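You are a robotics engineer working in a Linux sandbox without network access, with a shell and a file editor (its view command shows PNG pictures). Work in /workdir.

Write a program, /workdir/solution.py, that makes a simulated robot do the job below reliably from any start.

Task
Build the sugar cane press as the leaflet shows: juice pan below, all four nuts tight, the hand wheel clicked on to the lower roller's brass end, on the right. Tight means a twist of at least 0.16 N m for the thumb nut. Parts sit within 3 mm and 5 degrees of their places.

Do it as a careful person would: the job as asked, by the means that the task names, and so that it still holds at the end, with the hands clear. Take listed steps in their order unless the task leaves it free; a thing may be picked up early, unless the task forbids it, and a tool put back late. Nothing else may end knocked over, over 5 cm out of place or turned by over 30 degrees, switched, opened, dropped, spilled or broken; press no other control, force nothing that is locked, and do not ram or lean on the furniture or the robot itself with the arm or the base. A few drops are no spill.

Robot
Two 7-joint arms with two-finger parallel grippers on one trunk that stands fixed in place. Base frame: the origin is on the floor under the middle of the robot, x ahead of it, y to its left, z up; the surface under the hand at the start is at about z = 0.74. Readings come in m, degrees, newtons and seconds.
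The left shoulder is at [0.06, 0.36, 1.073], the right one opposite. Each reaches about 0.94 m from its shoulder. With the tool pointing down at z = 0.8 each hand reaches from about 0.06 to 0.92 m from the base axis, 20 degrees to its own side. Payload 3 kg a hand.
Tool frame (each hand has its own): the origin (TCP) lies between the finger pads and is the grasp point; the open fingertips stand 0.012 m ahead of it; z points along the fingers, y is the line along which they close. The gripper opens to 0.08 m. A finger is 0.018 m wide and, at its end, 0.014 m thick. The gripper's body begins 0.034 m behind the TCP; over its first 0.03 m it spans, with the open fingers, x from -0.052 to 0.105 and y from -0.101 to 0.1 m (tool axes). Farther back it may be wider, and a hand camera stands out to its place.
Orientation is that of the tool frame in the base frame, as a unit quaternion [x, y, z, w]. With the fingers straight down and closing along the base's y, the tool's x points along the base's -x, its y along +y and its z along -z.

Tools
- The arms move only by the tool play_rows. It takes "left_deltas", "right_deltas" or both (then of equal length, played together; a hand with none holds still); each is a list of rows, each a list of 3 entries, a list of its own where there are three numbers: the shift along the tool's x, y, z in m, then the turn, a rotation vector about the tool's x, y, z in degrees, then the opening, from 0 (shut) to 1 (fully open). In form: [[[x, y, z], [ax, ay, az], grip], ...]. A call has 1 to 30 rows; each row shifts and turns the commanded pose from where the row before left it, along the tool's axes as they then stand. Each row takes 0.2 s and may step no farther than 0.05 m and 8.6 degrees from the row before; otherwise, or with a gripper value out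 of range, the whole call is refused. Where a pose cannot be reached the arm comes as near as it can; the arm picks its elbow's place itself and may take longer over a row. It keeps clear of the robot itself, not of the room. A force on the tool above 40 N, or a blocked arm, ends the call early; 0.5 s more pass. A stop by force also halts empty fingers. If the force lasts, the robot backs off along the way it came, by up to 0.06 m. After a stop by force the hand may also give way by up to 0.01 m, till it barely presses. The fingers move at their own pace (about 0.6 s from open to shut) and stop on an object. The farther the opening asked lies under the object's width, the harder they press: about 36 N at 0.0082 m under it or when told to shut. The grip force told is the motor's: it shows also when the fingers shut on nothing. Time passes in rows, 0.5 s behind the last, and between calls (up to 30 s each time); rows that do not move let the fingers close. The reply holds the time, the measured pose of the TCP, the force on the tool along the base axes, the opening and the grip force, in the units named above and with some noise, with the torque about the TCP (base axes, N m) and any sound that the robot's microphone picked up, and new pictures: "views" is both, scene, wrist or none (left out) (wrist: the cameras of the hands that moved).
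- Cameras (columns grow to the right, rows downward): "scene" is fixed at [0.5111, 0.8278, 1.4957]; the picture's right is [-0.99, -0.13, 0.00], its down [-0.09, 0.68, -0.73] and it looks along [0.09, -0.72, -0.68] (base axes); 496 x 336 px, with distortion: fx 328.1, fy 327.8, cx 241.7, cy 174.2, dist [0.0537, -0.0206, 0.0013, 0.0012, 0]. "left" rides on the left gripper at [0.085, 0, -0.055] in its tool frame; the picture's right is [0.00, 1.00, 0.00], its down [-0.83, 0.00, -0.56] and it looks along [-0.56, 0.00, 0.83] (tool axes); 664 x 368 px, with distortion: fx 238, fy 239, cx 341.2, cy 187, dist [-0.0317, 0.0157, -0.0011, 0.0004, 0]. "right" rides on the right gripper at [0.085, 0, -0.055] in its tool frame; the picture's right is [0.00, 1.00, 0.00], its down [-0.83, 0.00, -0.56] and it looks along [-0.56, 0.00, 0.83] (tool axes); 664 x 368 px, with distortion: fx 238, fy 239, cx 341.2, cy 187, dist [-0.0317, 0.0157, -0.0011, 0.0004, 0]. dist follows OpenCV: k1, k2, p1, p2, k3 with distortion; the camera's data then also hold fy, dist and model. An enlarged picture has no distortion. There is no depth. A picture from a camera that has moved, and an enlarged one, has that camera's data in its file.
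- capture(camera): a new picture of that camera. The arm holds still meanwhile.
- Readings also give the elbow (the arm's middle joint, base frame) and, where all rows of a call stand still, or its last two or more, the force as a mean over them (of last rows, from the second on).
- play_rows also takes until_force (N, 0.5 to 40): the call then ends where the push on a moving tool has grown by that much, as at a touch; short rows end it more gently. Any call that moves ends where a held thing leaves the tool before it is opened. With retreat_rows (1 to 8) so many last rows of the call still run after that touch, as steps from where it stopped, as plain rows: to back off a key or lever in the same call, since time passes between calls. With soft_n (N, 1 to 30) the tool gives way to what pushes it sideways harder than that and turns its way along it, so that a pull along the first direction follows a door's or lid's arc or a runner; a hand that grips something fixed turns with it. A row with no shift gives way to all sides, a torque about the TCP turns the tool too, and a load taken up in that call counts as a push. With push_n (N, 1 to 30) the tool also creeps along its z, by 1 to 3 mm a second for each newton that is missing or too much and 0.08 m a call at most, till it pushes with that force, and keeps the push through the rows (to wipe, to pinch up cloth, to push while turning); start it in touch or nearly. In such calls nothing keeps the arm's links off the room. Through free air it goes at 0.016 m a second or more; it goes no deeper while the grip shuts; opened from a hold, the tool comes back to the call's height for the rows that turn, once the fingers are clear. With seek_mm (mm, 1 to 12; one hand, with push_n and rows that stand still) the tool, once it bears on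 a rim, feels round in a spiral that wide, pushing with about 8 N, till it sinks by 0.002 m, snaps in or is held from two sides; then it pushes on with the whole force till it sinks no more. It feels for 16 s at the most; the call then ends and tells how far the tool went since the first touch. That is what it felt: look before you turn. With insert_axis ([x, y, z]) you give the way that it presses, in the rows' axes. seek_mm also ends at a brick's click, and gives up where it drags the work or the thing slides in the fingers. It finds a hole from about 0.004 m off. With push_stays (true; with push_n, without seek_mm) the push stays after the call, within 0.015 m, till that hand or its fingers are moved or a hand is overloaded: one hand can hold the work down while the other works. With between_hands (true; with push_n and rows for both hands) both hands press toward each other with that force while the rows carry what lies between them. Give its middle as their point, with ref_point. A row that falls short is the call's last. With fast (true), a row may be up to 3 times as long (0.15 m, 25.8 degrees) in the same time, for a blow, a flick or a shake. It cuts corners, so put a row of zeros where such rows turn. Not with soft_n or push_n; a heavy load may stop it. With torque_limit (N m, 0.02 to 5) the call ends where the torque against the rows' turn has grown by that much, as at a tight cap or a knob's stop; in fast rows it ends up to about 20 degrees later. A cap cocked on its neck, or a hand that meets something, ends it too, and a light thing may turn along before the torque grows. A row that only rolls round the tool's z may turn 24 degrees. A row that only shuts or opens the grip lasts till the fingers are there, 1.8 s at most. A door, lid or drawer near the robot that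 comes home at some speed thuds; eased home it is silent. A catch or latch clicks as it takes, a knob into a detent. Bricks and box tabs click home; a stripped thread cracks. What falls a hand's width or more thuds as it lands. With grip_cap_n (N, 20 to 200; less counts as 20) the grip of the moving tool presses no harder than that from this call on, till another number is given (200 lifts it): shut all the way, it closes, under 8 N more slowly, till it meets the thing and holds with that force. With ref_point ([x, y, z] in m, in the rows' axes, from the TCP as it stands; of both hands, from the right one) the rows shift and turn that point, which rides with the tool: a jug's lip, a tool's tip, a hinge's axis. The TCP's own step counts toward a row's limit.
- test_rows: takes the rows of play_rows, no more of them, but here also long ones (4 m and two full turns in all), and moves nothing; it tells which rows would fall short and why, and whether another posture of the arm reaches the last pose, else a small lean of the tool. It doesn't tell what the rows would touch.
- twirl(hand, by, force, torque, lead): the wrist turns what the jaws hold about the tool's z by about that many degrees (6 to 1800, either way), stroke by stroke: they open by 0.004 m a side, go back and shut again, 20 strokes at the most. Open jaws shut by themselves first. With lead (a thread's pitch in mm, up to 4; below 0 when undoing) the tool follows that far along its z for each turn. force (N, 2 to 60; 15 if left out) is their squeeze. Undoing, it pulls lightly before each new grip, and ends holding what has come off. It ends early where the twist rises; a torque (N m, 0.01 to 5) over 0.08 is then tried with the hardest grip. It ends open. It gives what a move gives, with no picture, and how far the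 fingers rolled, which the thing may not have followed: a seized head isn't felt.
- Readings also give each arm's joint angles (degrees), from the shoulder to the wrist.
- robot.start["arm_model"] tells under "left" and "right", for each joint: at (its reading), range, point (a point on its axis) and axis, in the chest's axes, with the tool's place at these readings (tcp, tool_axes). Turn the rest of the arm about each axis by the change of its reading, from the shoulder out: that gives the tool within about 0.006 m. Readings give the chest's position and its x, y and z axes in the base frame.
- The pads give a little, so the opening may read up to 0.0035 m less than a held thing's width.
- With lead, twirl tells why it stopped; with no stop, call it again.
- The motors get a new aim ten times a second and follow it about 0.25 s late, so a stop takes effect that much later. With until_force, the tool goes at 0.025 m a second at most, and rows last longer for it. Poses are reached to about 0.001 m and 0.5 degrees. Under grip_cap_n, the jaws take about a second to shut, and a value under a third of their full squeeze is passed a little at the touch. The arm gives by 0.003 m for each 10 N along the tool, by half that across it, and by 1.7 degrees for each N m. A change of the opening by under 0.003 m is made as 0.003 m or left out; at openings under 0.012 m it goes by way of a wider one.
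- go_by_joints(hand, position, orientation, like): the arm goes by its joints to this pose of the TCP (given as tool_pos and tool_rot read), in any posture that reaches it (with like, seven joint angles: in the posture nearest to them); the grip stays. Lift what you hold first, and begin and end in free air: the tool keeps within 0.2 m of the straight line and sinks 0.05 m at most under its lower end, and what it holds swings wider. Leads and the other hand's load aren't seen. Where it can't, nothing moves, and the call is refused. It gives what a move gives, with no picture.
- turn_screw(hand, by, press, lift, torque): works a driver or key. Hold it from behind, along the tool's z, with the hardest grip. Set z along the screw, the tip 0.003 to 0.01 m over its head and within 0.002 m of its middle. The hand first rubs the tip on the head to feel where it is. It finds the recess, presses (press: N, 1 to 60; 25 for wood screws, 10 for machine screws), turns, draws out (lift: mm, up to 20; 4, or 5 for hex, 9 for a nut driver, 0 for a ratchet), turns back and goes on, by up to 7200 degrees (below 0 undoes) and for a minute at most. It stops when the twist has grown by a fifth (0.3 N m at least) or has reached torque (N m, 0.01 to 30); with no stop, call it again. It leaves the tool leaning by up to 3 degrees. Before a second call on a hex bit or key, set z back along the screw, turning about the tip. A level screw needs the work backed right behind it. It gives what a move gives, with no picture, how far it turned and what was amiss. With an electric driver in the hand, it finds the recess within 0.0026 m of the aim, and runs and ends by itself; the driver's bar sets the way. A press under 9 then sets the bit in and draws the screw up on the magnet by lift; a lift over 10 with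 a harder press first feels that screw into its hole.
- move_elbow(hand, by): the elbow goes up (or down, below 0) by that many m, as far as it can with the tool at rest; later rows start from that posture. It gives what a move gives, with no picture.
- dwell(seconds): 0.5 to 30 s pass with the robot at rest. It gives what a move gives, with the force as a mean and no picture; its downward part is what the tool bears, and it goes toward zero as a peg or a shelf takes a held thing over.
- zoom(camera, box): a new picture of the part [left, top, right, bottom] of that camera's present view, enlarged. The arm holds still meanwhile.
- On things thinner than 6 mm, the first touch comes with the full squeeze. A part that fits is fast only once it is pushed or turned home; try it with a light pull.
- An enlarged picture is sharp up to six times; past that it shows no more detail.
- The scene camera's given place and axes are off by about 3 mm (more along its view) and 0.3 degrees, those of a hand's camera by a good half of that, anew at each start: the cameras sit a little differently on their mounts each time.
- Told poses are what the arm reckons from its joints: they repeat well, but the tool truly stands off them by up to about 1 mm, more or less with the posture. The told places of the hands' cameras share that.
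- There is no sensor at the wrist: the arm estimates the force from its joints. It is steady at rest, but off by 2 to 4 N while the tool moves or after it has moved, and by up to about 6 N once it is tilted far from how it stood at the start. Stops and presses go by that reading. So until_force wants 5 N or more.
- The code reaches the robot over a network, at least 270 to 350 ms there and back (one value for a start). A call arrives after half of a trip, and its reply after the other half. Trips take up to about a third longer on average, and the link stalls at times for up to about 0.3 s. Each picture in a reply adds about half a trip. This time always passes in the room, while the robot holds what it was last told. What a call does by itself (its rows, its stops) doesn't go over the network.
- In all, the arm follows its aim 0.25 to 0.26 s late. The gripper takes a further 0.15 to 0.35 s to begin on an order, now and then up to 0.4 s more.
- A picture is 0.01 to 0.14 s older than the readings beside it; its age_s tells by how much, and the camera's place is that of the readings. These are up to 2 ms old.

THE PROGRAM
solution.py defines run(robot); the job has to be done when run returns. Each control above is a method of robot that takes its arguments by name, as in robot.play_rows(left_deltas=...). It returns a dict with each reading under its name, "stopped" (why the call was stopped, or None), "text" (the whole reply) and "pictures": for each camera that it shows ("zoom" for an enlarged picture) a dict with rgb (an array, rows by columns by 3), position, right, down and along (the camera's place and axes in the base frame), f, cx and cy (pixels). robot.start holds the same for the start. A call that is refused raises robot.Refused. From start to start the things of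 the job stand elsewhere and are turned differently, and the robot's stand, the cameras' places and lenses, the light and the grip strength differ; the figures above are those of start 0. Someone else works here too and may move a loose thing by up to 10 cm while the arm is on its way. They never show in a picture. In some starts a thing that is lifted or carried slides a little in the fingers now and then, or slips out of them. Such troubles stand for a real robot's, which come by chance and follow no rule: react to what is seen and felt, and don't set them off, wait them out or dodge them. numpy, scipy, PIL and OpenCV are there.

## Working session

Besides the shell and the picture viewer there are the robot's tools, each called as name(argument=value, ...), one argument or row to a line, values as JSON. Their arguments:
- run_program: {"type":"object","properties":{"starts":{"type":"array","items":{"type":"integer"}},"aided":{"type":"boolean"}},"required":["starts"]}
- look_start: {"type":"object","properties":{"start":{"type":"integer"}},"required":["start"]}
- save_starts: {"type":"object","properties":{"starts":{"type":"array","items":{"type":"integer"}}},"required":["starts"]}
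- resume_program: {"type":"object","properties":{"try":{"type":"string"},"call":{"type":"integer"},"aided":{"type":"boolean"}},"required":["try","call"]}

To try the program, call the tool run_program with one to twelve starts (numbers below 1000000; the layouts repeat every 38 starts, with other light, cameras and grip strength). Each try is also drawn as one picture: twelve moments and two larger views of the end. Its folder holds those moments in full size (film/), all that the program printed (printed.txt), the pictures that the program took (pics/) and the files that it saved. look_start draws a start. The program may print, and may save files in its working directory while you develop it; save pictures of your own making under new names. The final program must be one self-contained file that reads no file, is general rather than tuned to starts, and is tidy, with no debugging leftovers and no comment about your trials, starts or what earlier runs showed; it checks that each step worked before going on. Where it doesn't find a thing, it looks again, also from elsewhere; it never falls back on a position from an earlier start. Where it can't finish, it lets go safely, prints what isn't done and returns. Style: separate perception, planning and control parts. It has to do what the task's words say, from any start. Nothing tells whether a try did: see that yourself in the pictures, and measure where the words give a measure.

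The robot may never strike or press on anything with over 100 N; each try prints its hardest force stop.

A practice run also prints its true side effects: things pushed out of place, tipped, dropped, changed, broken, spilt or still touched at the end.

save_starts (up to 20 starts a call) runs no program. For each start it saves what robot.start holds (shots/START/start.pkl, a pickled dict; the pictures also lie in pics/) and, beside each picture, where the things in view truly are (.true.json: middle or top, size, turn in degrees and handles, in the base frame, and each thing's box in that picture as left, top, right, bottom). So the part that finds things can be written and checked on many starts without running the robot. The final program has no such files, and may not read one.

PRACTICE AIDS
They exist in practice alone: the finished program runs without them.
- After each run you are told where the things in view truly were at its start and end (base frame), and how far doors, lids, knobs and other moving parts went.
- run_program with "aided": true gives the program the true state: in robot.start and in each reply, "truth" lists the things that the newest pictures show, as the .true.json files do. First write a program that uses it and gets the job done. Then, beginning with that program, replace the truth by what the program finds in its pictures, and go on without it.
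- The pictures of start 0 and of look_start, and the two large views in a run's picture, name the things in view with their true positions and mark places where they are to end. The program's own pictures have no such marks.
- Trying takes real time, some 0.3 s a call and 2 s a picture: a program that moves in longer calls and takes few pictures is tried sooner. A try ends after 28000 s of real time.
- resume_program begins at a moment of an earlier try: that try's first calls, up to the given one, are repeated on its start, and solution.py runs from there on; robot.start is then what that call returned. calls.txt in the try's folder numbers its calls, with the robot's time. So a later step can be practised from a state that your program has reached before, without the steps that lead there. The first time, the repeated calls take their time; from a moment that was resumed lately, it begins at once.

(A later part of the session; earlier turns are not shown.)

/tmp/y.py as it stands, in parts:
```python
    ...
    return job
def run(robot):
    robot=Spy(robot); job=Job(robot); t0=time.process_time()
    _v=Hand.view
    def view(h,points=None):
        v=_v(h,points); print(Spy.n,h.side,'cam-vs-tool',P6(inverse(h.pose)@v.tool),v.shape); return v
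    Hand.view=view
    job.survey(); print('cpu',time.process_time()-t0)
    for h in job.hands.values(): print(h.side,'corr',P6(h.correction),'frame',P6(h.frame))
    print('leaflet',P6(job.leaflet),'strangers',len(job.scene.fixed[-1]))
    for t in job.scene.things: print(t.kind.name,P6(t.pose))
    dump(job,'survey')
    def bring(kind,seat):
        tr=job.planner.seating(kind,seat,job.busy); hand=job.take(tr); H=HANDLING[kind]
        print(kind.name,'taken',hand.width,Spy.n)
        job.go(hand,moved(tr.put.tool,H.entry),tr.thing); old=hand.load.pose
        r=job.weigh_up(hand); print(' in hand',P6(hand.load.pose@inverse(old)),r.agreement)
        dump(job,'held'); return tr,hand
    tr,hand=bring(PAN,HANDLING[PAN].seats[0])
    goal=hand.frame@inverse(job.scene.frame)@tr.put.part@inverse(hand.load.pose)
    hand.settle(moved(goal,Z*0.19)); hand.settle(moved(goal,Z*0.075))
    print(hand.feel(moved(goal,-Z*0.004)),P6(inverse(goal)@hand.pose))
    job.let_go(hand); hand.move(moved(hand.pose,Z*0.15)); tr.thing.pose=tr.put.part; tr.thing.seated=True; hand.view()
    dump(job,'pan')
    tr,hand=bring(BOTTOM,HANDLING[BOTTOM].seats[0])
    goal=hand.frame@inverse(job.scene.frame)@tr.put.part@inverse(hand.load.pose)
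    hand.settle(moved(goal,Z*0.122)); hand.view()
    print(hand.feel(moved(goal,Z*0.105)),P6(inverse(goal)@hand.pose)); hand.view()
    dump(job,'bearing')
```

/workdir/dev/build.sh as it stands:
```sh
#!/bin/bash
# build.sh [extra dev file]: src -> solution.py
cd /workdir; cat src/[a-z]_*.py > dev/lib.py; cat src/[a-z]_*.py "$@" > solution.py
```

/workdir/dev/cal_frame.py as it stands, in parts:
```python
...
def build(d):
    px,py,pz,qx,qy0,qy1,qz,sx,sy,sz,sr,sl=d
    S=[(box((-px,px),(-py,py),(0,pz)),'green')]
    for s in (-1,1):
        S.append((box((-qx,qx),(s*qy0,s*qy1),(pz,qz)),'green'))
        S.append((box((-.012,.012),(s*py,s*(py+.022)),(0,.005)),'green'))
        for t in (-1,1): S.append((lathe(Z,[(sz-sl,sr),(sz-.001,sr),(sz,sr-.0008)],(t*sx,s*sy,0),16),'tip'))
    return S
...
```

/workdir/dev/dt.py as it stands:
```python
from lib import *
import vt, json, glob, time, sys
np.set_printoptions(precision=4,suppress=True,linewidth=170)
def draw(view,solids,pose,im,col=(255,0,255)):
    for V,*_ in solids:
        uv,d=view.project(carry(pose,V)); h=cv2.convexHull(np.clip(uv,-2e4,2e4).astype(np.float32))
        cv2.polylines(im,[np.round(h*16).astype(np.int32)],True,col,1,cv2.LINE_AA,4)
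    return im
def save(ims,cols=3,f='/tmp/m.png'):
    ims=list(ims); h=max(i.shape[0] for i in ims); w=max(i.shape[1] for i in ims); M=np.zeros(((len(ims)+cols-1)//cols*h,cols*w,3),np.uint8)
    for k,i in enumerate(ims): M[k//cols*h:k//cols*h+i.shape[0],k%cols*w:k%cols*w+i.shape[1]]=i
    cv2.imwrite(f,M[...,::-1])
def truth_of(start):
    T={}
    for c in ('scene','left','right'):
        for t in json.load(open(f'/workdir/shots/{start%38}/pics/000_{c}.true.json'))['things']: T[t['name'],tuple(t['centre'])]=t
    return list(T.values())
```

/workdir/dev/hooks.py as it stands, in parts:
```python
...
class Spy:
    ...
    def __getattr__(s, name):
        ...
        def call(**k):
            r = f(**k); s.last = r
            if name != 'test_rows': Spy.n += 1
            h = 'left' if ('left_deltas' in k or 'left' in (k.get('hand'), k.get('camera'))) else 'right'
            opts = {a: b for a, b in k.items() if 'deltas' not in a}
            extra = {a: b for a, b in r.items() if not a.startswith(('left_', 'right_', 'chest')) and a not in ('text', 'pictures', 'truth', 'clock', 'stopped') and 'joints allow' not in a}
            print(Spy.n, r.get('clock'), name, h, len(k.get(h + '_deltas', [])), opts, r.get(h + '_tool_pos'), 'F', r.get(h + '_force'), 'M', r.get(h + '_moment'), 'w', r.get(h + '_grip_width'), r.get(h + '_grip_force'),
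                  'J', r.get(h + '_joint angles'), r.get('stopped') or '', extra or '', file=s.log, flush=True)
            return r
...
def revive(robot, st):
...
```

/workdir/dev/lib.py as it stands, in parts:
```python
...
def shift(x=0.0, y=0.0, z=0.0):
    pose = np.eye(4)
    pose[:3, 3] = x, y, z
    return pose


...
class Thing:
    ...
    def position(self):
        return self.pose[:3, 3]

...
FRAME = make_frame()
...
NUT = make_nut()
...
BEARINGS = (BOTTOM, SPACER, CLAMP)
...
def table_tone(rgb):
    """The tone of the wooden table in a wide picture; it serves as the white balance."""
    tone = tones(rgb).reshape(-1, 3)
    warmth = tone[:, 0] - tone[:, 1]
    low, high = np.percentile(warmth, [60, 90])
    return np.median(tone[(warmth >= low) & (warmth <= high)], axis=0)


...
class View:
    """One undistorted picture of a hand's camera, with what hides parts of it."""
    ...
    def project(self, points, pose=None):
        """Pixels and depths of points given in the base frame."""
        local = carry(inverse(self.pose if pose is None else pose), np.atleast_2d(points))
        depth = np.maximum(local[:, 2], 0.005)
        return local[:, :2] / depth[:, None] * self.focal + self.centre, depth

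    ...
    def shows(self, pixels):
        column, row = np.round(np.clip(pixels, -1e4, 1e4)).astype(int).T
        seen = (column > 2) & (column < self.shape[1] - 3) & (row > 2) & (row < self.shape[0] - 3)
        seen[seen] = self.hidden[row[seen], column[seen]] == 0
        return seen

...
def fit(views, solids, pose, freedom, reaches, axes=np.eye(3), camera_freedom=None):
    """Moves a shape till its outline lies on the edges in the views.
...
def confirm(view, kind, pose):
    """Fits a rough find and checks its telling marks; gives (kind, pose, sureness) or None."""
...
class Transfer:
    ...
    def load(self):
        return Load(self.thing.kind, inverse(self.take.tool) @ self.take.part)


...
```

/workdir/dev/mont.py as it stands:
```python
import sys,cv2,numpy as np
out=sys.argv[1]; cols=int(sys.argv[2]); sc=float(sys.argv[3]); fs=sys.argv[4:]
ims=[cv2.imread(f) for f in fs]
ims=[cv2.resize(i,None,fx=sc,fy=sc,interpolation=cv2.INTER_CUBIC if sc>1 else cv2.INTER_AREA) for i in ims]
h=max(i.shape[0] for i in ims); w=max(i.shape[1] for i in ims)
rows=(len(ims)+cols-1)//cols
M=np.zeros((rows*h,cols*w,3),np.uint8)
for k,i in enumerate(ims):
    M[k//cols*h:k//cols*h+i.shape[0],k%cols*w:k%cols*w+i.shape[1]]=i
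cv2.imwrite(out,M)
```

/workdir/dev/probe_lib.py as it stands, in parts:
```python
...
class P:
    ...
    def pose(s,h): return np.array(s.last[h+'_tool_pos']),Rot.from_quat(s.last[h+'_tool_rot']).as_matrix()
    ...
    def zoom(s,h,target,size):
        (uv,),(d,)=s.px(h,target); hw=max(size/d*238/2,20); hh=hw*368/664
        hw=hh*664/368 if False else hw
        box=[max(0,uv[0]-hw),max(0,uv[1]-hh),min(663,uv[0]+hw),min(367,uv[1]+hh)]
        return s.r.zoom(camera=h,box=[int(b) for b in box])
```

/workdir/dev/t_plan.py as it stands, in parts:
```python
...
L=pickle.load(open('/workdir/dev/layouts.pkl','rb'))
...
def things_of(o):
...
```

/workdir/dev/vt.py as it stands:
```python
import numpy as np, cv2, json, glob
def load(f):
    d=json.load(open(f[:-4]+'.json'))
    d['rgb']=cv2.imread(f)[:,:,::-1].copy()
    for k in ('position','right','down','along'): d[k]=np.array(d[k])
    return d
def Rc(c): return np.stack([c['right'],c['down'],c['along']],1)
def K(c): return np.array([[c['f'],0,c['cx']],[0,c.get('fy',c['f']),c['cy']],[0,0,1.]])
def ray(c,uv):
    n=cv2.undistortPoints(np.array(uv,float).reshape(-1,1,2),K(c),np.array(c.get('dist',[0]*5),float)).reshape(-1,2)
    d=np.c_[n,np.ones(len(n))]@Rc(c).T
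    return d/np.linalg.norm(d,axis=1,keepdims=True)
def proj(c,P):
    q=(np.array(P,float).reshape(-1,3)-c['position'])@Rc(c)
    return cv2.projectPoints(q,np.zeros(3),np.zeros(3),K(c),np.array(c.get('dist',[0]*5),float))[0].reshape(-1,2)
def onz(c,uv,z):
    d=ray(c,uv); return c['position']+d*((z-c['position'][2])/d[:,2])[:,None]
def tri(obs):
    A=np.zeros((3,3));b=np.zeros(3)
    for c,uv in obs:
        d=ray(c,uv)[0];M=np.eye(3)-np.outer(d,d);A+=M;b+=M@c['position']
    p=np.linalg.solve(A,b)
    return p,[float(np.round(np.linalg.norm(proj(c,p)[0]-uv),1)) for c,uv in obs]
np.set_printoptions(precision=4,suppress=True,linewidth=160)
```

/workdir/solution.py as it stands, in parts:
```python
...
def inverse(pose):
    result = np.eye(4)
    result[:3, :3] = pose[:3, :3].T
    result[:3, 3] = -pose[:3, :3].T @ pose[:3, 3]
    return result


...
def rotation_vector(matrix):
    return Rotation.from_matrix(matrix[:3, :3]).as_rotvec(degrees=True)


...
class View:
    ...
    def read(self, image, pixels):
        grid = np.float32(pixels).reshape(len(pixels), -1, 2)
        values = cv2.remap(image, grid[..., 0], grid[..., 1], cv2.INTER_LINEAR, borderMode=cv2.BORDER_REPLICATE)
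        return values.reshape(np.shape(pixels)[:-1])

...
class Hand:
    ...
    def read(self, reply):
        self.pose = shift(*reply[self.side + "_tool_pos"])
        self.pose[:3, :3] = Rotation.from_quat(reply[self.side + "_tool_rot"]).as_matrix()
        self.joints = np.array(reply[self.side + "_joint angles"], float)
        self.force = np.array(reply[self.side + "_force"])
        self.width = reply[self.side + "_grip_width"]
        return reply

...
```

run_program(
  starts=[0],
)

```text
start 0: the program ran to its end; ended at 141 s after 79 calls; force stops 0; side effects: cp low0 is still touched; picture: runs/009_start0/film.png
truly, at the start (base frame, m): juice pan middle [0.738, -0.286, 0.755], turned 87.0 degrees; bottom bearing middle [0.53, 0.339, 0.751], turned 8.0 degrees; bottom bearing middle [0.607, 0.463, 0.751], turned 43.0 degrees; spacer bearing middle [0.548, 0.247, 0.765], turned 96.0 degrees; spacer bearing middle [0.611, 0.352, 0.765], turned 100.0 degrees; clamp bearing middle [0.539, 0.15, 0.756], turned 153.0 degrees; clamp bearing middle [0.558, -0.095, 0.756], turned 110.0 degrees; drive roller middle [0.734, 0.241, 0.77], turned 157.0 degrees; plain roller middle [0.812, 0.221, 0.77], turned 157.0 degrees; thumb nut middle [0.514, -0.03, 0.748], turned 162.0 degrees; thumb nut middle [0.663, -0.112, 0.748], turned -61.0 degrees; thumb nut middle [0.559, -0.201, 0.748], turned 154.0 degrees; thumb nut middle [0.664, -0.178, 0.748], turned -177.0 degrees; hand wheel middle [0.799, -0.146, 0.805], turned 105.0 degrees; roller rest middle [0.774, 0.238, 0.748], turned -113.0 degrees; wheel holder middle [0.798, -0.142, 0.757], turned -75.0 degrees
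truly, at the end (base frame, m): juice pan middle [0.709, 0.039, 0.767], turned 90.0 degrees; bottom bearing middle [0.708, -0.021, 0.924], turned 90.0 degrees; bottom bearing middle [0.607, 0.463, 0.751], turned 43.0 degrees; spacer bearing middle [0.548, 0.247, 0.765], turned 96.0 degrees; spacer bearing middle [0.611, 0.352, 0.765], turned 100.0 degrees; clamp bearing middle [0.539, 0.15, 0.756], turned 153.0 degrees; clamp bearing middle [0.558, -0.095, 0.756], turned 110.0 degrees; drive roller middle [0.734, 0.241, 0.77], turned 157.0 degrees; plain roller middle [0.812, 0.221, 0.77], turned 157.0 degrees; thumb nut middle [0.514, -0.03, 0.748], turned 162.0 degrees; thumb nut middle [0.663, -0.112, 0.748], turned -61.0 degrees; thumb nut middle [0.559, -0.201, 0.748], turned 154.0 degrees; thumb nut middle [0.664, -0.178, 0.748], turned -177.0 degrees; hand wheel middle [0.799, -0.146, 0.805], turned 105.0 degrees; wheel holder middle [0.798, -0.142, 0.757], turned -75.0 degrees; roller rest middle [0.774, 0.238, 0.748], turned -113.0 degrees
 664)
9 left cam-vs-tool [-0.3  0.1 -0.1]mm [-0.01 -0.06  0.16]deg (370, 664)
11 left cam-vs-tool [ 0.1 -0.5  0.2]mm [-0.08  0.06 -0.15]deg (370, 664)
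13 left cam-vs-tool [-0.2 -1.3  0.3]mm [-0.42  0.14 -0.34]deg (370, 664)
16 right cam-vs-tool [ 0.3 -0.4 -0. ]mm [-0.1   0.15  0.05]deg (370, 664)
18 right cam-vs-tool [-0.3 -0.6 -0.3]mm [0.17 0.19 0.01]deg (370, 664)
20 right cam-vs-tool [0.4 1.1 0.1]mm [ 0.08 -0.09 -0.24]deg (370, 664)
22 right cam-vs-tool [ 0.2 -0.5  0.1]mm [0.02 0.12 0.26]deg (370, 664)
24 right cam-vs-tool [ 0.5 -0.5  0.4]mm [-0.23  0.04  0.13]deg (370, 664)
cpu 14.744903635
left corr [-1.9 -0.3  0.3]mm [ 0.12 -0.02  0.1 ]deg frame [707.9  40.9 738.3]mm [-0.09 -0.12 -0.11]deg
right corr [-1.   0.6  1.2]mm [-0.02  0.02  0.05]deg frame [708.1  40.2 737.5]mm [-0.09 -0.17 -0.07]deg
leaflet [926.5  40.7 740. ]mm [ 0.    0.   -2.68]deg strangers 54
thumb nut [ 666.7 -177.8  748.5]mm [0. 0. 0.]deg
spacer bearing [613.2 353.3 765. ]mm [ 0.   0.  10.9]deg
thumb nut [ 562.6 -200.2  748.5]mm [0. 0. 0.]deg
thumb nut [ 666.3 -111.3  748.5]mm [0. 0. 0.]deg
plain roller [814.5 223.6 770. ]mm [  0.     0.   -23.23]deg
juice pan [ 739.8 -286.7  755. ]mm [ 0.    0.   -2.81]deg
drive roller [741.  255.7 770. ]mm [  0.    0.  -22.8]deg
thumb nut [517.4 -28.8 748.5]mm [0. 0. 0.]deg
bottom bearing [607.8 466.8 751. ]mm [  0.     0.   134.32]deg
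bottom bearing [530.  341.9 751. ]mm [ 0.    0.   97.82]deg
clamp bearing [542.6 152.4 756. ]mm [ 0.    0.   63.43]deg
spacer bearing [550.6 247.7 765. ]mm [0.   0.   9.76]deg
clamp bearing [561.3 -93.5 756. ]mm [ 0.    0.   18.32]deg
hand wheel [ 799.7 -144.7  805. ]mm [  -0.     -0.   -164.93]deg
26 right cam-vs-tool [-0.4 -0.1  0.5]mm [0.05 0.06 0.05]deg (370, 664)
juice pan taken 0.0027 30
32 right cam-vs-tool [ 0.6 -0.3  1.9]mm [-0.06  0.25  0.02]deg (370, 664)
 in hand [ 1.1 -0.5 -1.2]mm [-1.48 -1.6   1.53]deg {'grey': 0.4469026548672566}
True [  1.8  -1.9 -62.7]mm [-0.09 -0.33 -0.49]deg
44 right cam-vs-tool [-0.5 -0.2 -0.1]mm [0.17 0.14 0.06]deg (370, 664)
47 left cam-vs-tool [-0.3 -0.2  0.1]mm [0.08 0.11 0.15]deg (370, 664)
bottom bearing taken 0.0197 51
54 left cam-vs-tool [-0.2 -0.4  0.4]mm [-0.13  0.09 -0.05]deg (370, 664)
 in hand [ 0.8 -0.4  0.4]mm [-0.51  0.06 -0.03]deg {'hole': 0.95, 'white': 0.7372881355932204}
59 left cam-vs-tool [-0.  -0.7  0.3]mm [0.01 0.19 0.01]deg (370, 664)
False [ 71.4  -0.6 -76.5]mm [-0.01 -0.1  -0.03]deg
61 left cam-vs-tool [ 0.3 -0.8  0.4]mm [-0.08  0.12  0.06]deg (370, 664)
```

```bash
cd /workdir/runs/009_start0; ls; cut -c1-230 log.txt | sed -n '1,8p;34,80p'
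```

```text
calls.txt
film
film.png
log.txt
pics
printed.txt
solution.py
state_024_survey.pkl
state_032_held.pkl
state_044_pan.pkl
state_054_held.pkl
state_061_bearing.pkl
0 None test_rows right 18 {} None F None M None w None None J None  {'every row is in reach': ''}
1 2.9 play_rows right 9 {} [0.3603, -0.5297, 1.1226] F [1.6, 0.5, -2.9] M [-0.13, 0.21, -0.17] w 0.08 0.1 J [-3.6, -41.9, -21.5, 146.4, -14.5, 74.0, -61.1]  
1 None test_rows left 23 {} None F None M None w None None J None  {'every row is in reach': ''}
2 8.7 play_rows left 23 {} [0.577, 0.0997, 1.1255] F [0.7, -0.5, 1.1] M [0.17, 0.0, -0.13] w 0.08 0.1 J [18.2, -6.5, 10.3, 124.7, -15.2, 41.7, -141.8]  
3 None zoom left 0 {'camera': 'left', 'box': [0, 0, 664, 368]} None F None M None w None None J None  {'1.00 times; it has an f, cx and cy of its own': ''}
3 None test_rows left 8 {} None F None M None w None None J None  {'every row is in reach': ''}
4 11.5 play_rows left 4 {} [0.627, 0.0402, 0.9886] F [1.4, -0.2, -0.3] M [-0.03, 0.07, -0.08] w 0.08 0.1 J [21.8, 14.7, 7.0, 120.4, -62.6, 21.2, -97.0]  
5 None zoom left 0 {'camera': 'left', 'box': [223, 66, 457, 250]} None F None M None w None None J None  {'2.00 times; it has an f, cx and cy of its own': ''}
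22 None zoom right 0 {'camera': 'right', 'box': [0, 0, 664, 368]} None F None M None w None None J None  {'1.00 times; it has an f, cx and cy of its own': ''}
22 None test_rows right 14 {} None F None M None w None None J None  {'every row is in reach': ''}
23 60.8 play_rows right 7 {} [0.6027, -0.289, 1.0628] F [1.4, -0.3, -2.2] M [0.04, 0.15, -0.08] w 0.08 0.0 J [4.0, -8.5, 3.6, 138.0, -5.3, 26.8, -167.9]  
24 None zoom right 0 {'camera': 'right', 'box': [0, 0, 664, 368]} None F None M None w None None J None  {'1.00 times; it has an f, cx and cy of its own': ''}
24 None test_rows right 24 {} None F None M None w None None J None  {'every row is in reach': ''}
25 77.9 play_rows right 12 {} [0.6663, -0.2835, 0.837] F [1.6, -0.8, -2.0] M [0.06, 0.26, -0.1] w 0.0156 0.0 J [11.6, 30.1, -4.4, 113.8, 3.5, 36.1, -82.2]  
26 None zoom right 0 {'camera': 'right', 'box': [0, 0, 664, 368]} None F None M None w None None J None  {'1.00 times; it has an f, cx and cy of its own': ''}
27 79.8 play_rows right 2 {} [0.6638, -0.2822, 0.807] F [1.7, -1.4, -1.2] M [0.06, 0.15, 0.11] w 0.0156 0.1 J [11.0, 33.5, -3.6, 113.6, 4.3, 33.0, -82.2]  
28 82.6 play_rows right 10 {'until_force': 7.0} [0.6638, -0.2819, 0.7615] F [2.2, -0.7, -0.9] M [0.06, 0.35, 0.09] w 0.0156 0.1 J [10.9, 39.3, -3.3, 111.9, 4.0, 28.9, -81.8]  
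29 83.8 play_rows right 1 {} [0.6639, -0.2819, 0.7617] F [2.3, -0.8, -0.9] M [0.09, 0.26, 0.11] w 0.0027 36.4 J [10.9, 39.3, -3.3, 112.0, 4.0, 28.8, -81.8]  
30 85.6 play_rows right 4 {} [0.6636, -0.2829, 0.8368] F [1.0, -0.3, -4.4] M [0.05, 0.28, -0.1] w 0.0027 36.2 J [10.8, 29.9, -3.6, 114.1, 2.8, 36.3, -81.1]  
30 None test_rows right 16 {} None F None M None w None None J None  {'every row is in reach': ''}
31 90.2 play_rows right 16 {} [0.6319, 0.0411, 0.961] F [0.7, -0.1, -2.2] M [0.01, 0.23, -0.16] w 0.0027 36.4 J [31.5, 32.3, 4.4, 89.0, -2.8, 58.4, -53.7]  
32 None zoom right 0 {'camera': 'right', 'box': [0, 182, 362, 368]} None F None M None w None None J None  {'1.83 times; it has an f, cx and cy of its own': ''}
33 91.9 play_rows right 1 {} [0.6337, 0.0413, 0.9569] F [0.6, -0.8, -2.2] M [0.17, 0.12, -0.11] w 0.0027 35.9 J [32.7, 32.8, 3.5, 88.7, -5.3, 58.2, -52.8]  
34 92.9 play_rows right 1 {} [0.6338, 0.0411, 0.9578] F [0.0, -0.6, -2.2] M [0.02, 0.0, -0.01] w 0.0027 35.8 J [32.5, 32.8, 3.7, 88.6, -5.1, 58.5, -53.4]  
35 94.0 play_rows right 1 {} [0.6336, 0.0411, 0.9582] F [0.5, -0.6, -2.1] M [-0.13, 0.14, 0.04] w 0.0027 36.1 J [32.4, 32.6, 3.7, 88.9, -4.8, 58.2, -53.2]  
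36 95.1 play_rows right 1 {} [0.6335, 0.0413, 0.9579] F [0.5, -1.1, -2.6] M [0.1, 0.17, 0.1] w 0.0027 35.8 J [32.7, 32.7, 3.5, 88.9, -5.5, 58.2, -52.8]  
37 96.7 play_rows right 4 {} [0.6336, 0.0413, 0.8432] F [0.6, 0.0, -2.6] M [0.03, 0.16, 0.02] w 0.0027 36.1 J [33.5, 42.3, 2.1, 90.7, -4.9, 46.6, -53.3]  
38 97.7 play_rows right 1 {} [0.6333, 0.042, 0.8436] F [1.0, -0.4, -2.0] M [0.08, -0.03, -0.16] w 0.0027 35.9 J [34.1, 42.3, 1.7, 90.7, -5.4, 46.7, -52.3]  
39 98.8 play_rows right 1 {} [0.6338, 0.0408, 0.8431] F [0.6, 0.1, -2.5] M [-0.08, 0.19, -0.05] w 0.0027 35.9 J [33.6, 42.3, 2.0, 90.9, -4.9, 46.4, -52.8]  
40 99.8 play_rows right 1 {} [0.6338, 0.0418, 0.8427] F [0.9, -0.1, -2.8] M [-0.11, 0.41, 0.04] w 0.0027 35.7 J [33.5, 42.4, 2.2, 90.6, -5.0, 46.7, -53.2]  
41 101.6 play_rows right 16 {'until_force': 7.0} [0.6337, 0.0414, 0.8309] F [1.7, -0.1, -2.4] M [0.06, 0.32, -0.05] w 0.0027 35.6 J [33.3, 43.6, 2.4, 90.6, -5.1, 45.5, -53.4] stopped in row 5 (right hand): the force on the tool ch
42 103.0 play_rows right 1 {} [0.6337, 0.0417, 0.8309] F [1.4, -0.2, -1.6] M [0.05, 0.1, 0.13] w 0.0108 0.0 J [33.7, 43.7, 2.0, 90.3, -5.3, 45.9, -52.6]  
43 105.0 play_rows right 6 {} [0.6344, 0.0413, 0.9809] F [0.7, 0.2, -2.1] M [-0.05, 0.14, -0.26] w 0.0108 0.1 J [32.6, 31.5, 3.5, 87.3, -4.8, 61.2, -53.5]  
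44 None zoom right 0 {'camera': 'right', 'box': [0, 0, 664, 368]} None F None M None w None None J None  {'1.00 times; it has an f, cx and cy of its own': ''}
44 None test_rows right 17 {} None F None M None w None None J None  {'every row is in reach': ''}
45 110.4 play_rows right 17 {} [0.361, -0.5318, 1.1231] F [1.2, 0.9, -1.7] M [-0.28, 0.28, -0.26] w 0.0108 0.0 J [-0.7, -42.5, -23.9, 146.2, -16.4, 74.3, -59.5]  
45 None test_rows left 19 {} None F None M None w None None J None  {'every row is in reach': ''}
46 115.4 play_rows left 19 {} [0.5252, 0.3746, 0.8325] F [-1.9, -2.6, 5.1] M [0.57, -0.19, -0.01] w 0.0335 0.0 J [-42.2, 21.0, 29.0, 137.3, 52.0, 43.4, 38.6]  
47 None zoom left 0 {'camera': 'left', 'box': [0, 0, 664, 368]} None F None M None w None None J None  {'1.00 times; it has an f, cx and cy of its own': ''}
48 117.2 play_rows left 2 {} [0.5257, 0.3737, 0.8018] F [-1.9, -1.0, 6.8] M [0.61, -0.13, -0.05] w 0.0335 0.0 J [-41.3, 26.2, 28.3, 135.9, 52.6, 40.0, 35.8]  
49 119.8 play_rows left 9 {'until_force': 7.0} [0.5268, 0.3745, 0.7574] F [-2.4, -1.2, 6.8] M [0.58, -0.14, -0.04] w 0.0335 0.0 J [-39.9, 33.8, 27.1, 133.3, 53.4, 35.2, 32.6]  
50 121.2 play_rows left 1 {} [0.5268, 0.3746, 0.7575] F [-2.4, -1.1, 6.7] M [0.57, -0.14, -0.04] w 0.0197 36.2 J [-39.9, 33.7, 27.1, 133.3, 53.4, 35.2, 32.6]  
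51 122.8 play_rows left 4 {} [0.5264, 0.375, 0.8321] F [-1.4, 0.4, 2.4] M [0.21, -0.24, -0.06] w 0.0197 36.0 J [-40.9, 20.6, 27.9, 137.4, 52.6, 43.0, 38.6]  
51 None test_rows left 30 {} None F None M None w None None J None  {'every row is in reach': ''}
52 130.1 play_rows left 30 {} [0.6235, 0.1104, 0.9957] F [-0.3, -0.6, 2.9] M [0.26, 0.04, -0.12] w 0.0197 36.1 J [1.8, 9.4, 20.1, 133.4, -15.5, 4.0, -51.8]  
53 133.9 play_rows left 14 {} [0.6723, -0.0223, 0.9611] F [0.2, -1.2, -0.2] M [-0.03, -0.01, -0.18] w 0.0197 35.8 J [22.7, 28.0, 10.6, 104.9, -74.5, 25.9, -86.0]  
54 None zoom left 0 {'camera': 'left', 'box': [286, 82, 396, 331]} None F None M None w None None J None  {'1.48 times; it has an f, cx and cy of its own': ''}
55 135.4 play_rows left 1 {} [0.6731, -0.0209, 0.9477] F [0.4, -2.7, -0.2] M [0.17, -0.05, 0.03] w 0.0197 35.9 J [23.2, 29.4, 10.0, 104.4, -75.7, 26.2, -84.8]  
56 136.5 play_rows left 1 {} [0.6724, -0.0209, 0.9474] F [0.6, -2.8, 1.1] M [0.18, 0.14, 0.14] w 0.0197 36.2 J [23.2, 29.4, 10.0, 104.6, -75.8, 26.2, -84.7]  
57 137.5 play_rows left 1 {} [0.6734, -0.0218, 0.9469] F [-0.4, -1.8, 0.9] M [0.13, 0.03, 0.02] w 0.0197 35.8 J [23.2, 29.6, 10.1, 104.3, -75.6, 26.3, -84.9]  
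58 138.5 play_rows left 1 {} [0.6722, -0.0215, 0.9484] F [-0.5, -1.8, 1.1] M [0.11, 0.04, -0.08] w 0.0197 36.1 J [23.3, 29.3, 10.1, 104.5, -75.4, 26.7, -84.6]  
59 None zoom left 0 {'camera': 'left', 'box': [0, 0, 664, 368]} None F None M None w None None J None  {'1.00 times; it has an f, cx and cy of its own': ''}
60 140.6 play_rows left 4 {'until_force': 7.0} [0.6728, -0.0212, 0.9302] F [0.0, -2.3, 1.2] M [0.16, 0.25, -0.14] w 0.0197 36.3 J [23.8, 31.2, 9.2, 103.9, -77.9, 25.6, -82.3]  
61 None zoom left 0 {'camera': 'left', 'box': [0, 0, 664, 368]} None F None M None w None None J None  {'1.00 times; it has an f, cx and cy of its own': ''}
```

```bash
cd /workdir/runs/009_start0; ls pics/*zoom.png; python ../../dev/mont.py /tmp/m.png 3 0.66 $(ls pics/*zoom.png)
```

```text
pics/006_zoom.png
pics/009_zoom.png
pics/013_zoom.png
pics/017_zoom.png
pics/021_zoom.png
pics/024_zoom.png
pics/031_zoom.png
pics/034_zoom.png
pics/038_zoom.png
pics/042_zoom.png
pics/045_zoom.png
pics/049_zoom.png
pics/058_zoom.png
pics/073_zoom.png
pics/079_zoom.png
pics/090_zoom.png
pics/096_zoom.png
pics/098_zoom.png
```

View /tmp/m.png

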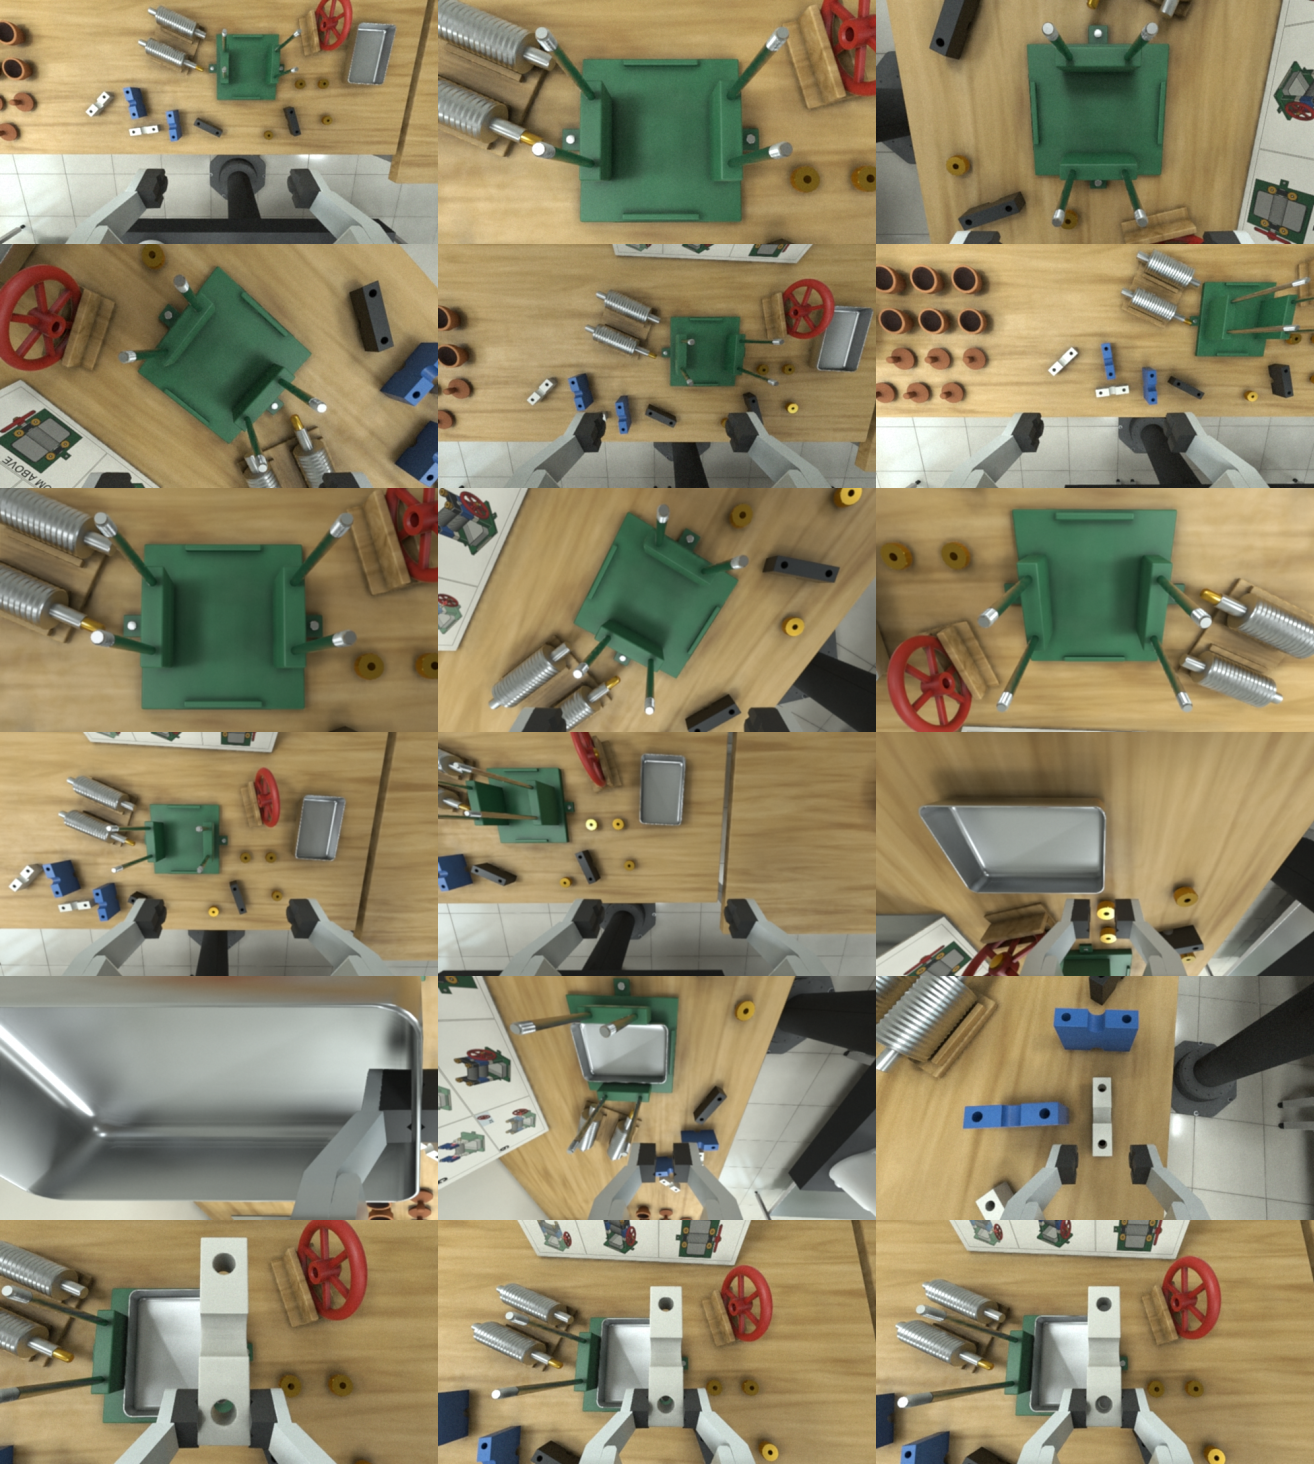

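```bash
cd /workdir; sed -n '1,8p;68,80p' runs/009_start0/calls.txt; cat > dev/resume.sh <<'EOF'
#!/bin/bash
# resume.sh state.pkl  < body of run(robot) using job, robot
cd /workdir
{ cat dev/hooks.py; python - "$1" <<'PY'
import sys,base64,zlib
print("import zlib\nSTATE="+repr(base64.b64encode(zlib.compress(open(sys.argv[1],'rb').read())).decode()))
print("def run(robot):\n    robot=Spy(robot); job=revive(robot,pickle.loads(zlib.decompress(base64.b64decode(STATE)))); watch(job)\n    L,R=job.hands['left'],job.hands['right']")
PY
sed 's/^/    /'; } > /tmp/y.py
dev/build.sh /tmp/y.py; python -c "import solution"; ls -la solution.py
EOF
chmod +x dev/resume.sh; echo "def watch(job): pass" >> dev/hooks.py
dev/resume.sh runs/009_start0/state_054_held.pkl <<'EOF'
home=L.pose.copy()
def show(tag): 
    e=L.pose@inverse(home); print(tag,np.round((L.pose[:3,3]-home[:3,3])*1e3,1),np.round(rotation_vector(e),2),L.joints,L.force)
def dw(n,tag):
    for i in range(n): L.read(robot.dwell(seconds=0.5)); show(tag)
def row(d,n=1,z=0,**k):
    L.read(robot.play_rows(left_deltas=[[(np.array(d)@home[:3,:3]/n).tolist(),[0,0,0],0]]*n+[[[0,0,0],[0,0,0],0]]*z,**k))
dw(4,'rest')
for i in range(3): row([0,0,0]); show('zero row')
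for d in ([0.0005,0,0],[0.0005,0,0],[-0.001,0,0],[0,0.0005,0],[0,0.0005,0],[0,-0.001,0]):
    row(d); show(str(d)); dw(1,'   then')
row([0,0,0.02]); show('up'); dw(2,'   then')
row([0,0,-0.02]); show('down'); dw(2,'   then')
row([0,0,0.02],8); show('slow up'); dw(1,'   then')
row([0,0,-0.02],8); show('slow down'); dw(1,'   then')
EOF
```

```text
1 0.2 s test_rows
2 2.9 s play_rows
3 3.3 s test_rows
4 8.7 s play_rows
5 9.0 s zoom
6 9.7 s test_rows
7 11.5 s play_rows
8 11.8 s zoom
68 122.8 s play_rows
69 123.3 s test_rows
70 130.1 s play_rows
71 133.9 s play_rows
72 134.2 s zoom
73 135.4 s play_rows
74 136.5 s play_rows
75 137.5 s play_rows
76 138.5 s play_rows
77 138.8 s zoom
78 140.6 s play_rows
79 140.9 s zoom
-rw-r--r-- 1 agent agent 113787 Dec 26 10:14 solution.py
```

```bash
cd /workdir; sed -i "s/            if name != 'test_rows': Spy.n += 1/            Spy.n += 1\n            if name in ('test_rows', 'zoom') and 'short' not in r['text']: return r/" dev/hooks.py
```

```text
(no output)
```

resume_program(
  try="009_start0",
  call=72,
)

```text
start 0: the program ran to its end; ended at 172 s after 29 calls; force stops 0; side effects: cp low0 is still touched; picture: runs/010_start0/film.png
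truly, at the start (base frame, m): juice pan middle [0.738, -0.286, 0.755], turned 87.0 degrees; bottom bearing middle [0.53, 0.339, 0.751], turned 8.0 degrees; bottom bearing middle [0.607, 0.463, 0.751], turned 43.0 degrees; spacer bearing middle [0.548, 0.247, 0.765], turned 96.0 degrees; spacer bearing middle [0.611, 0.352, 0.765], turned 100.0 degrees; clamp bearing middle [0.539, 0.15, 0.756], turned 153.0 degrees; clamp bearing middle [0.558, -0.095, 0.756], turned 110.0 degrees; drive roller middle [0.734, 0.241, 0.77], turned 157.0 degrees; plain roller middle [0.812, 0.221, 0.77], turned 157.0 degrees; thumb nut middle [0.514, -0.03, 0.748], turned 162.0 degrees; thumb nut middle [0.663, -0.112, 0.748], turned -61.0 degrees; thumb nut middle [0.559, -0.201, 0.748], turned 154.0 degrees; thumb nut middle [0.664, -0.178, 0.748], turned -177.0 degrees; hand wheel middle [0.799, -0.146, 0.805], turned 105.0 degrees; roller rest middle [0.774, 0.238, 0.748], turned -113.0 degrees; wheel holder middle [0.798, -0.142, 0.757], turned -75.0 degrees
truly, at the end (base frame, m): juice pan middle [0.709, 0.039, 0.767], turned 90.0 degrees; bottom bearing middle [0.707, -0.023, 0.955], turned 90.0 degrees; bottom bearing middle [0.607, 0.463, 0.751], turned 43.0 degrees; spacer bearing middle [0.548, 0.247, 0.765], turned 96.0 degrees; spacer bearing middle [0.611, 0.352, 0.765], turned 100.0 degrees; clamp bearing middle [0.539, 0.15, 0.756], turned 153.0 degrees; clamp bearing middle [0.558, -0.095, 0.756], turned 110.0 degrees; drive roller middle [0.734, 0.241, 0.77], turned 157.0 degrees; plain roller middle [0.812, 0.221, 0.77], turned 157.0 degrees; thumb nut middle [0.514, -0.03, 0.748], turned 162.0 degrees; thumb nut middle [0.663, -0.112, 0.748], turned -61.0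 degrees; thumb nut middle [0.559, -0.201, 0.748], turned 154.0 degrees; thumb nut middle [0.664, -0.178, 0.748], turned -177.0 degrees; hand wheel middle [0.799, -0.146, 0.805], turned 105.0 degrees; wheel holder middle [0.798, -0.142, 0.757], turned -75.0 degrees; roller rest middle [0.774, 0.238, 0.748], turned -113.0 degrees
 104.9 -74.5  25.9 -86. ] [-0.2 -1.   0. ]
zero row [0.  0.3 0.1] [-0.11  0.   -0.04] [ 22.7  28.   10.6 104.9 -74.5  25.9 -86. ] [-0.2 -1.   0.1]
[0.0005, 0, 0] [ 0.9  0.4 -0.1] [-0.11  0.   -0.04] [ 22.6  28.2  10.6 104.8 -74.5  25.8 -86.2] [-0.4 -1.3  1.2]
   then [0.9 0.3 0. ] [-0.11  0.   -0.04] [ 22.6  28.1  10.6 104.8 -74.5  25.8 -86.2] [-0.3 -1.2  1.1]
[0.0005, 0, 0] [ 0.9  0.3 -0.1] [-0.11  0.   -0.04] [ 22.6  28.1  10.6 104.8 -74.5  25.8 -86.2] [-0.3 -1.2  1.1]
   then [ 0.9  0.3 -0.1] [-0.11  0.   -0.04] [ 22.6  28.1  10.6 104.8 -74.5  25.8 -86.2] [-0.3 -1.1  1.2]
[-0.001, 0, 0] [-0.1  0.  -0.2] [-0.11  0.   -0.04] [ 22.7  28.   10.6 104.9 -74.6  25.8 -86. ] [ 1.1 -0.5  0.8]
   then [-0.1  0.1 -0.3] [-0.11  0.   -0.04] [ 22.7  28.   10.6 104.9 -74.6  25.8 -86. ] [ 1.1 -0.5  0.9]
[0, 0.0005, 0] [-0.1  1.1 -0.2] [-0.11  0.   -0.04] [ 22.6  28.   10.5 105.1 -74.7  25.7 -86. ] [ 0.9 -1.   1.4]
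   then [-0.1  1.1 -0.2] [-0.11  0.   -0.04] [ 22.6  28.   10.5 105.1 -74.6  25.7 -86. ] [ 0.9 -0.9  1.5]
[0, 0.0005, 0] [-0.2  1.1 -0.2] [-0.11  0.   -0.04] [ 22.6  28.   10.5 105.1 -74.6  25.7 -86. ] [ 0.9 -0.9  1.5]
   then [-0.1  1.1 -0.2] [-0.11  0.   -0.04] [ 22.6  28.   10.5 105.1 -74.6  25.7 -86. ] [ 0.8 -1.   1.6]
[0, -0.001, 0] [ 0.   0.1 -0.2] [-0.11  0.   -0.04] [ 22.7  28.1  10.6 104.9 -74.6  25.9 -86. ] [ 0.1 -0.1  2.2]
   then [ 0.   0.1 -0.3] [-0.11  0.   -0.04] [ 22.7  28.1  10.6 104.9 -74.6  25.8 -86. ] [ 0.2 -0.1  2.1]
up [ 0.5  0.3 19.3] [ 0.    0.15 -0.  ] [ 21.9  26.2  11.6 105.3 -71.6  26.6 -89.2] [ 0.5 -2.1 -0.5]
   then [ 0.4  0.  19.8] [-0.11  0.   -0.04] [ 21.9  26.2  11.6 105.3 -71.7  26.6 -89.1] [-0.6 -2.3  0.8]
   then [ 0.4  0.  19.8] [-0.11  0.04 -0.04] [ 21.9  26.2  11.6 105.3 -71.7  26.6 -89.1] [-0.5 -2.4  0.9]
down [-0.1 -0.2  1.1] [-0.15  0.    0.06] [ 22.7  28.   10.6 104.9 -74.5  25.8 -86.1] [ 0.9 -1.4  1.3]
   then [0.  0.2 0.6] [-0.11  0.   -0.04] [ 22.7  28.   10.6 104.9 -74.4  25.9 -86.2] [ 0.4 -0.5  1.4]
   then [0.  0.2 0.6] [-0.11  0.   -0.04] [ 22.7  28.   10.6 104.9 -74.4  25.9 -86.2] [ 0.4 -0.6  1.4]
slow up [ 0.  -0.1 20.3] [-0.11  0.   -0.04] [ 21.9  26.1  11.6 105.3 -71.6  26.6 -89.2] [-0.8 -1.   0.1]
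   then [ 0.  -0.2 20. ] [-0.11  0.   -0.04] [ 22.   26.2  11.6 105.3 -71.6  26.6 -89.2] [-0.8 -1.   0.1]
slow down [0.5 0.  0.7] [-0.11  0.   -0.04] [ 22.7  28.   10.5 104.9 -74.4  25.8 -86.2] [-0.5 -1.1  1.7]
   then [0.4 0.  0.7] [-0.11  0.   -0.04] [ 22.7  28.   10.6 104.9 -74.4  25.8 -86.2] [-0.5 -1.1  1.7]
```

```bash
cd /workdir; cat $(ls -d runs/* | tail -1)/printed.txt
```

```text
rest [0.  0.3 0.2] [-0.11  0.   -0.04] [ 22.7  28.   10.6 104.9 -74.5  25.9 -86. ] [-0.1 -1.   0. ]
rest [0.  0.3 0.2] [-0.11  0.   -0.04] [ 22.7  28.   10.6 104.9 -74.5  25.9 -86. ] [-0.2 -1.  -0.1]
rest [0.  0.3 0.2] [-0.11  0.   -0.04] [ 22.7  28.   10.6 104.9 -74.5  25.9 -86. ] [-0.1 -1.  -0.1]
rest [0.  0.3 0.1] [-0.11  0.   -0.04] [ 22.7  28.   10.6 104.9 -74.5  25.9 -86. ] [-0.2 -1.  -0.1]
zero row [0.  0.3 0.2] [-0.11  0.   -0.04] [ 22.7  28.   10.6 104.9 -74.5  25.9 -86. ] [-0.1 -1.   0. ]
zero row [0.  0.3 0.2] [-0.11  0.   -0.04] [ 22.7  28.   10.6 104.9 -74.5  25.9 -86. ] [-0.2 -1.   0. ]
zero row [0.  0.3 0.1] [-0.11  0.   -0.04] [ 22.7  28.   10.6 104.9 -74.5  25.9 -86. ] [-0.2 -1.   0.1]
[0.0005, 0, 0] [ 0.9  0.4 -0.1] [-0.11  0.   -0.04] [ 22.6  28.2  10.6 104.8 -74.5  25.8 -86.2] [-0.4 -1.3  1.2]
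   then [0.9 0.3 0. ] [-0.11  0.   -0.04] [ 22.6  28.1  10.6 104.8 -74.5  25.8 -86.2] [-0.3 -1.2  1.1]
[0.0005, 0, 0] [ 0.9  0.3 -0.1] [-0.11  0.   -0.04] [ 22.6  28.1  10.6 104.8 -74.5  25.8 -86.2] [-0.3 -1.2  1.1]
   then [ 0.9  0.3 -0.1] [-0.11  0.   -0.04] [ 22.6  28.1  10.6 104.8 -74.5  25.8 -86.2] [-0.3 -1.1  1.2]
[-0.001, 0, 0] [-0.1  0.  -0.2] [-0.11  0.   -0.04] [ 22.7  28.   10.6 104.9 -74.6  25.8 -86. ] [ 1.1 -0.5  0.8]
   then [-0.1  0.1 -0.3] [-0.11  0.   -0.04] [ 22.7  28.   10.6 104.9 -74.6  25.8 -86. ] [ 1.1 -0.5  0.9]
[0, 0.0005, 0] [-0.1  1.1 -0.2] [-0.11  0.   -0.04] [ 22.6  28.   10.5 105.1 -74.7  25.7 -86. ] [ 0.9 -1.   1.4]
   then [-0.1  1.1 -0.2] [-0.11  0.   -0.04] [ 22.6  28.   10.5 105.1 -74.6  25.7 -86. ] [ 0.9 -0.9  1.5]
[0, 0.0005, 0] [-0.2  1.1 -0.2] [-0.11  0.   -0.04] [ 22.6  28.   10.5 105.1 -74.6  25.7 -86. ] [ 0.9 -0.9  1.5]
   then [-0.1  1.1 -0.2] [-0.11  0.   -0.04] [ 22.6  28.   10.5 105.1 -74.6  25.7 -86. ] [ 0.8 -1.   1.6]
[0, -0.001, 0] [ 0.   0.1 -0.2] [-0.11  0.   -0.04] [ 22.7  28.1  10.6 104.9 -74.6  25.9 -86. ] [ 0.1 -0.1  2.2]
   then [ 0.   0.1 -0.3] [-0.11  0.   -0.04] [ 22.7  28.1  10.6 104.9 -74.6  25.8 -86. ] [ 0.2 -0.1  2.1]
up [ 0.5  0.3 19.3] [ 0.    0.15 -0.  ] [ 21.9  26.2  11.6 105.3 -71.6  26.6 -89.2] [ 0.5 -2.1 -0.5]
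   then [ 0.4  0.  19.8] [-0.11  0.   -0.04] [ 21.9  26.2  11.6 105.3 -71.7  26.6 -89.1] [-0.6 -2.3  0.8]
   then [ 0.4  0.  19.8] [-0.11  0.04 -0.04] [ 21.9  26.2  11.6 105.3 -71.7  26.6 -89.1] [-0.5 -2.4  0.9]
down [-0.1 -0.2  1.1] [-0.15  0.    0.06] [ 22.7  28.   10.6 104.9 -74.5  25.8 -86.1] [ 0.9 -1.4  1.3]
   then [0.  0.2 0.6] [-0.11  0.   -0.04] [ 22.7  28.   10.6 104.9 -74.4  25.9 -86.2] [ 0.4 -0.5  1.4]
   then [0.  0.2 0.6] [-0.11  0.   -0.04] [ 22.7  28.   10.6 104.9 -74.4  25.9 -86.2] [ 0.4 -0.6  1.4]
slow up [ 0.  -0.1 20.3] [-0.11  0.   -0.04] [ 21.9  26.1  11.6 105.3 -71.6  26.6 -89.2] [-0.8 -1.   0.1]
   then [ 0.  -0.2 20. ] [-0.11  0.   -0.04] [ 22.   26.2  11.6 105.3 -71.6  26.6 -89.2] [-0.8 -1.   0.1]
slow down [0.5 0.  0.7] [-0.11  0.   -0.04] [ 22.7  28.   10.5 104.9 -74.4  25.8 -86.2] [-0.5 -1.1  1.7]
   then [0.4 0.  0.7] [-0.11  0.   -0.04] [ 22.7  28.   10.6 104.9 -74.4  25.8 -86.2] [-0.5 -1.1  1.7]
```

```bash
cd /workdir/dev; export OMP_NUM_THREADS=1; cat >> dt.py <<'EOF'
def P6(pose): return f"{np.round(pose[:3,3]*1e3,1)}mm {np.round(rotation_vector(pose),2)}deg"
def pics(run): return [vt.load(f) for f in sorted(glob.glob(f'/workdir/runs/{run}/pics/*zoom.png'))]
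EOF
cat > /tmp/t.py <<'EOF'
from t_plan import *
P=pics('009_start0'); print([p.get('age_s') for p in P]); print([(round(p['f'],1),p['cx'],p['cy']) for p in P[:4]])
T=things_of(L[0])
for name,close,wide in (('left',[1,2,3],[0,4,5]),('right',[6,7,8],[9,10])):
    wood=table_tone(P[wide[0]]['rgb'])
    for use in (close,close+wide):
        V=[View(P[i],np.eye(4),wood,0.08) for i in use]
        r=fit(V,FRAME.solids,shift(0.708,0.041,0.74),(0.004,0.004,0.002,0.1,0.1,1),(0.006,0.003,0.0015,0.001),camera_freedom=(0.002,)*3+(0.3,)*3)
        print(name,P6(r.pose),'corr',P6(r.correction),r.agreement)
        for i in close+wide:
            v=View(P[i],r.correction,wood,0.08); q=fit([v],FRAME.solids,r.pose,(0.004,0.004,0.004,0,0,1),(0.003,0.0015,0.001))
            E=[]
            if i in wide:
              for t in T:
                if t.kind in BEARINGS+(NUT,) and v.shows(v.project(t.position)[0])[0]:
                    f=confirm(v,t.kind,t.pose)
                    if f: E.append((f[1][:2,3]-t.position[:2])*1e3)
            print('   ',i,P6(inverse(r.pose)@q.pose),round(q.score,2),np.round(np.median(E,0),1) if E else '',np.round(np.std(E,0),1) if E else '')
EOF
PYTHONPATH=. python /tmp/t.py
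```

```text
Traceback (most recent call last):
  File "/tmp/t.py", line 1, in <module>
    from t_plan import *
  File "/workdir/dev/t_plan.py", line 1, in <module>
    from dt import *
  File "/workdir/dev/dt.py", line 1, in <module>
    from lib import *
  File "/workdir/dev/lib.py", line 9, in <module>
    import cv2
ModuleNotFoundError: No module named 'cv2'
```

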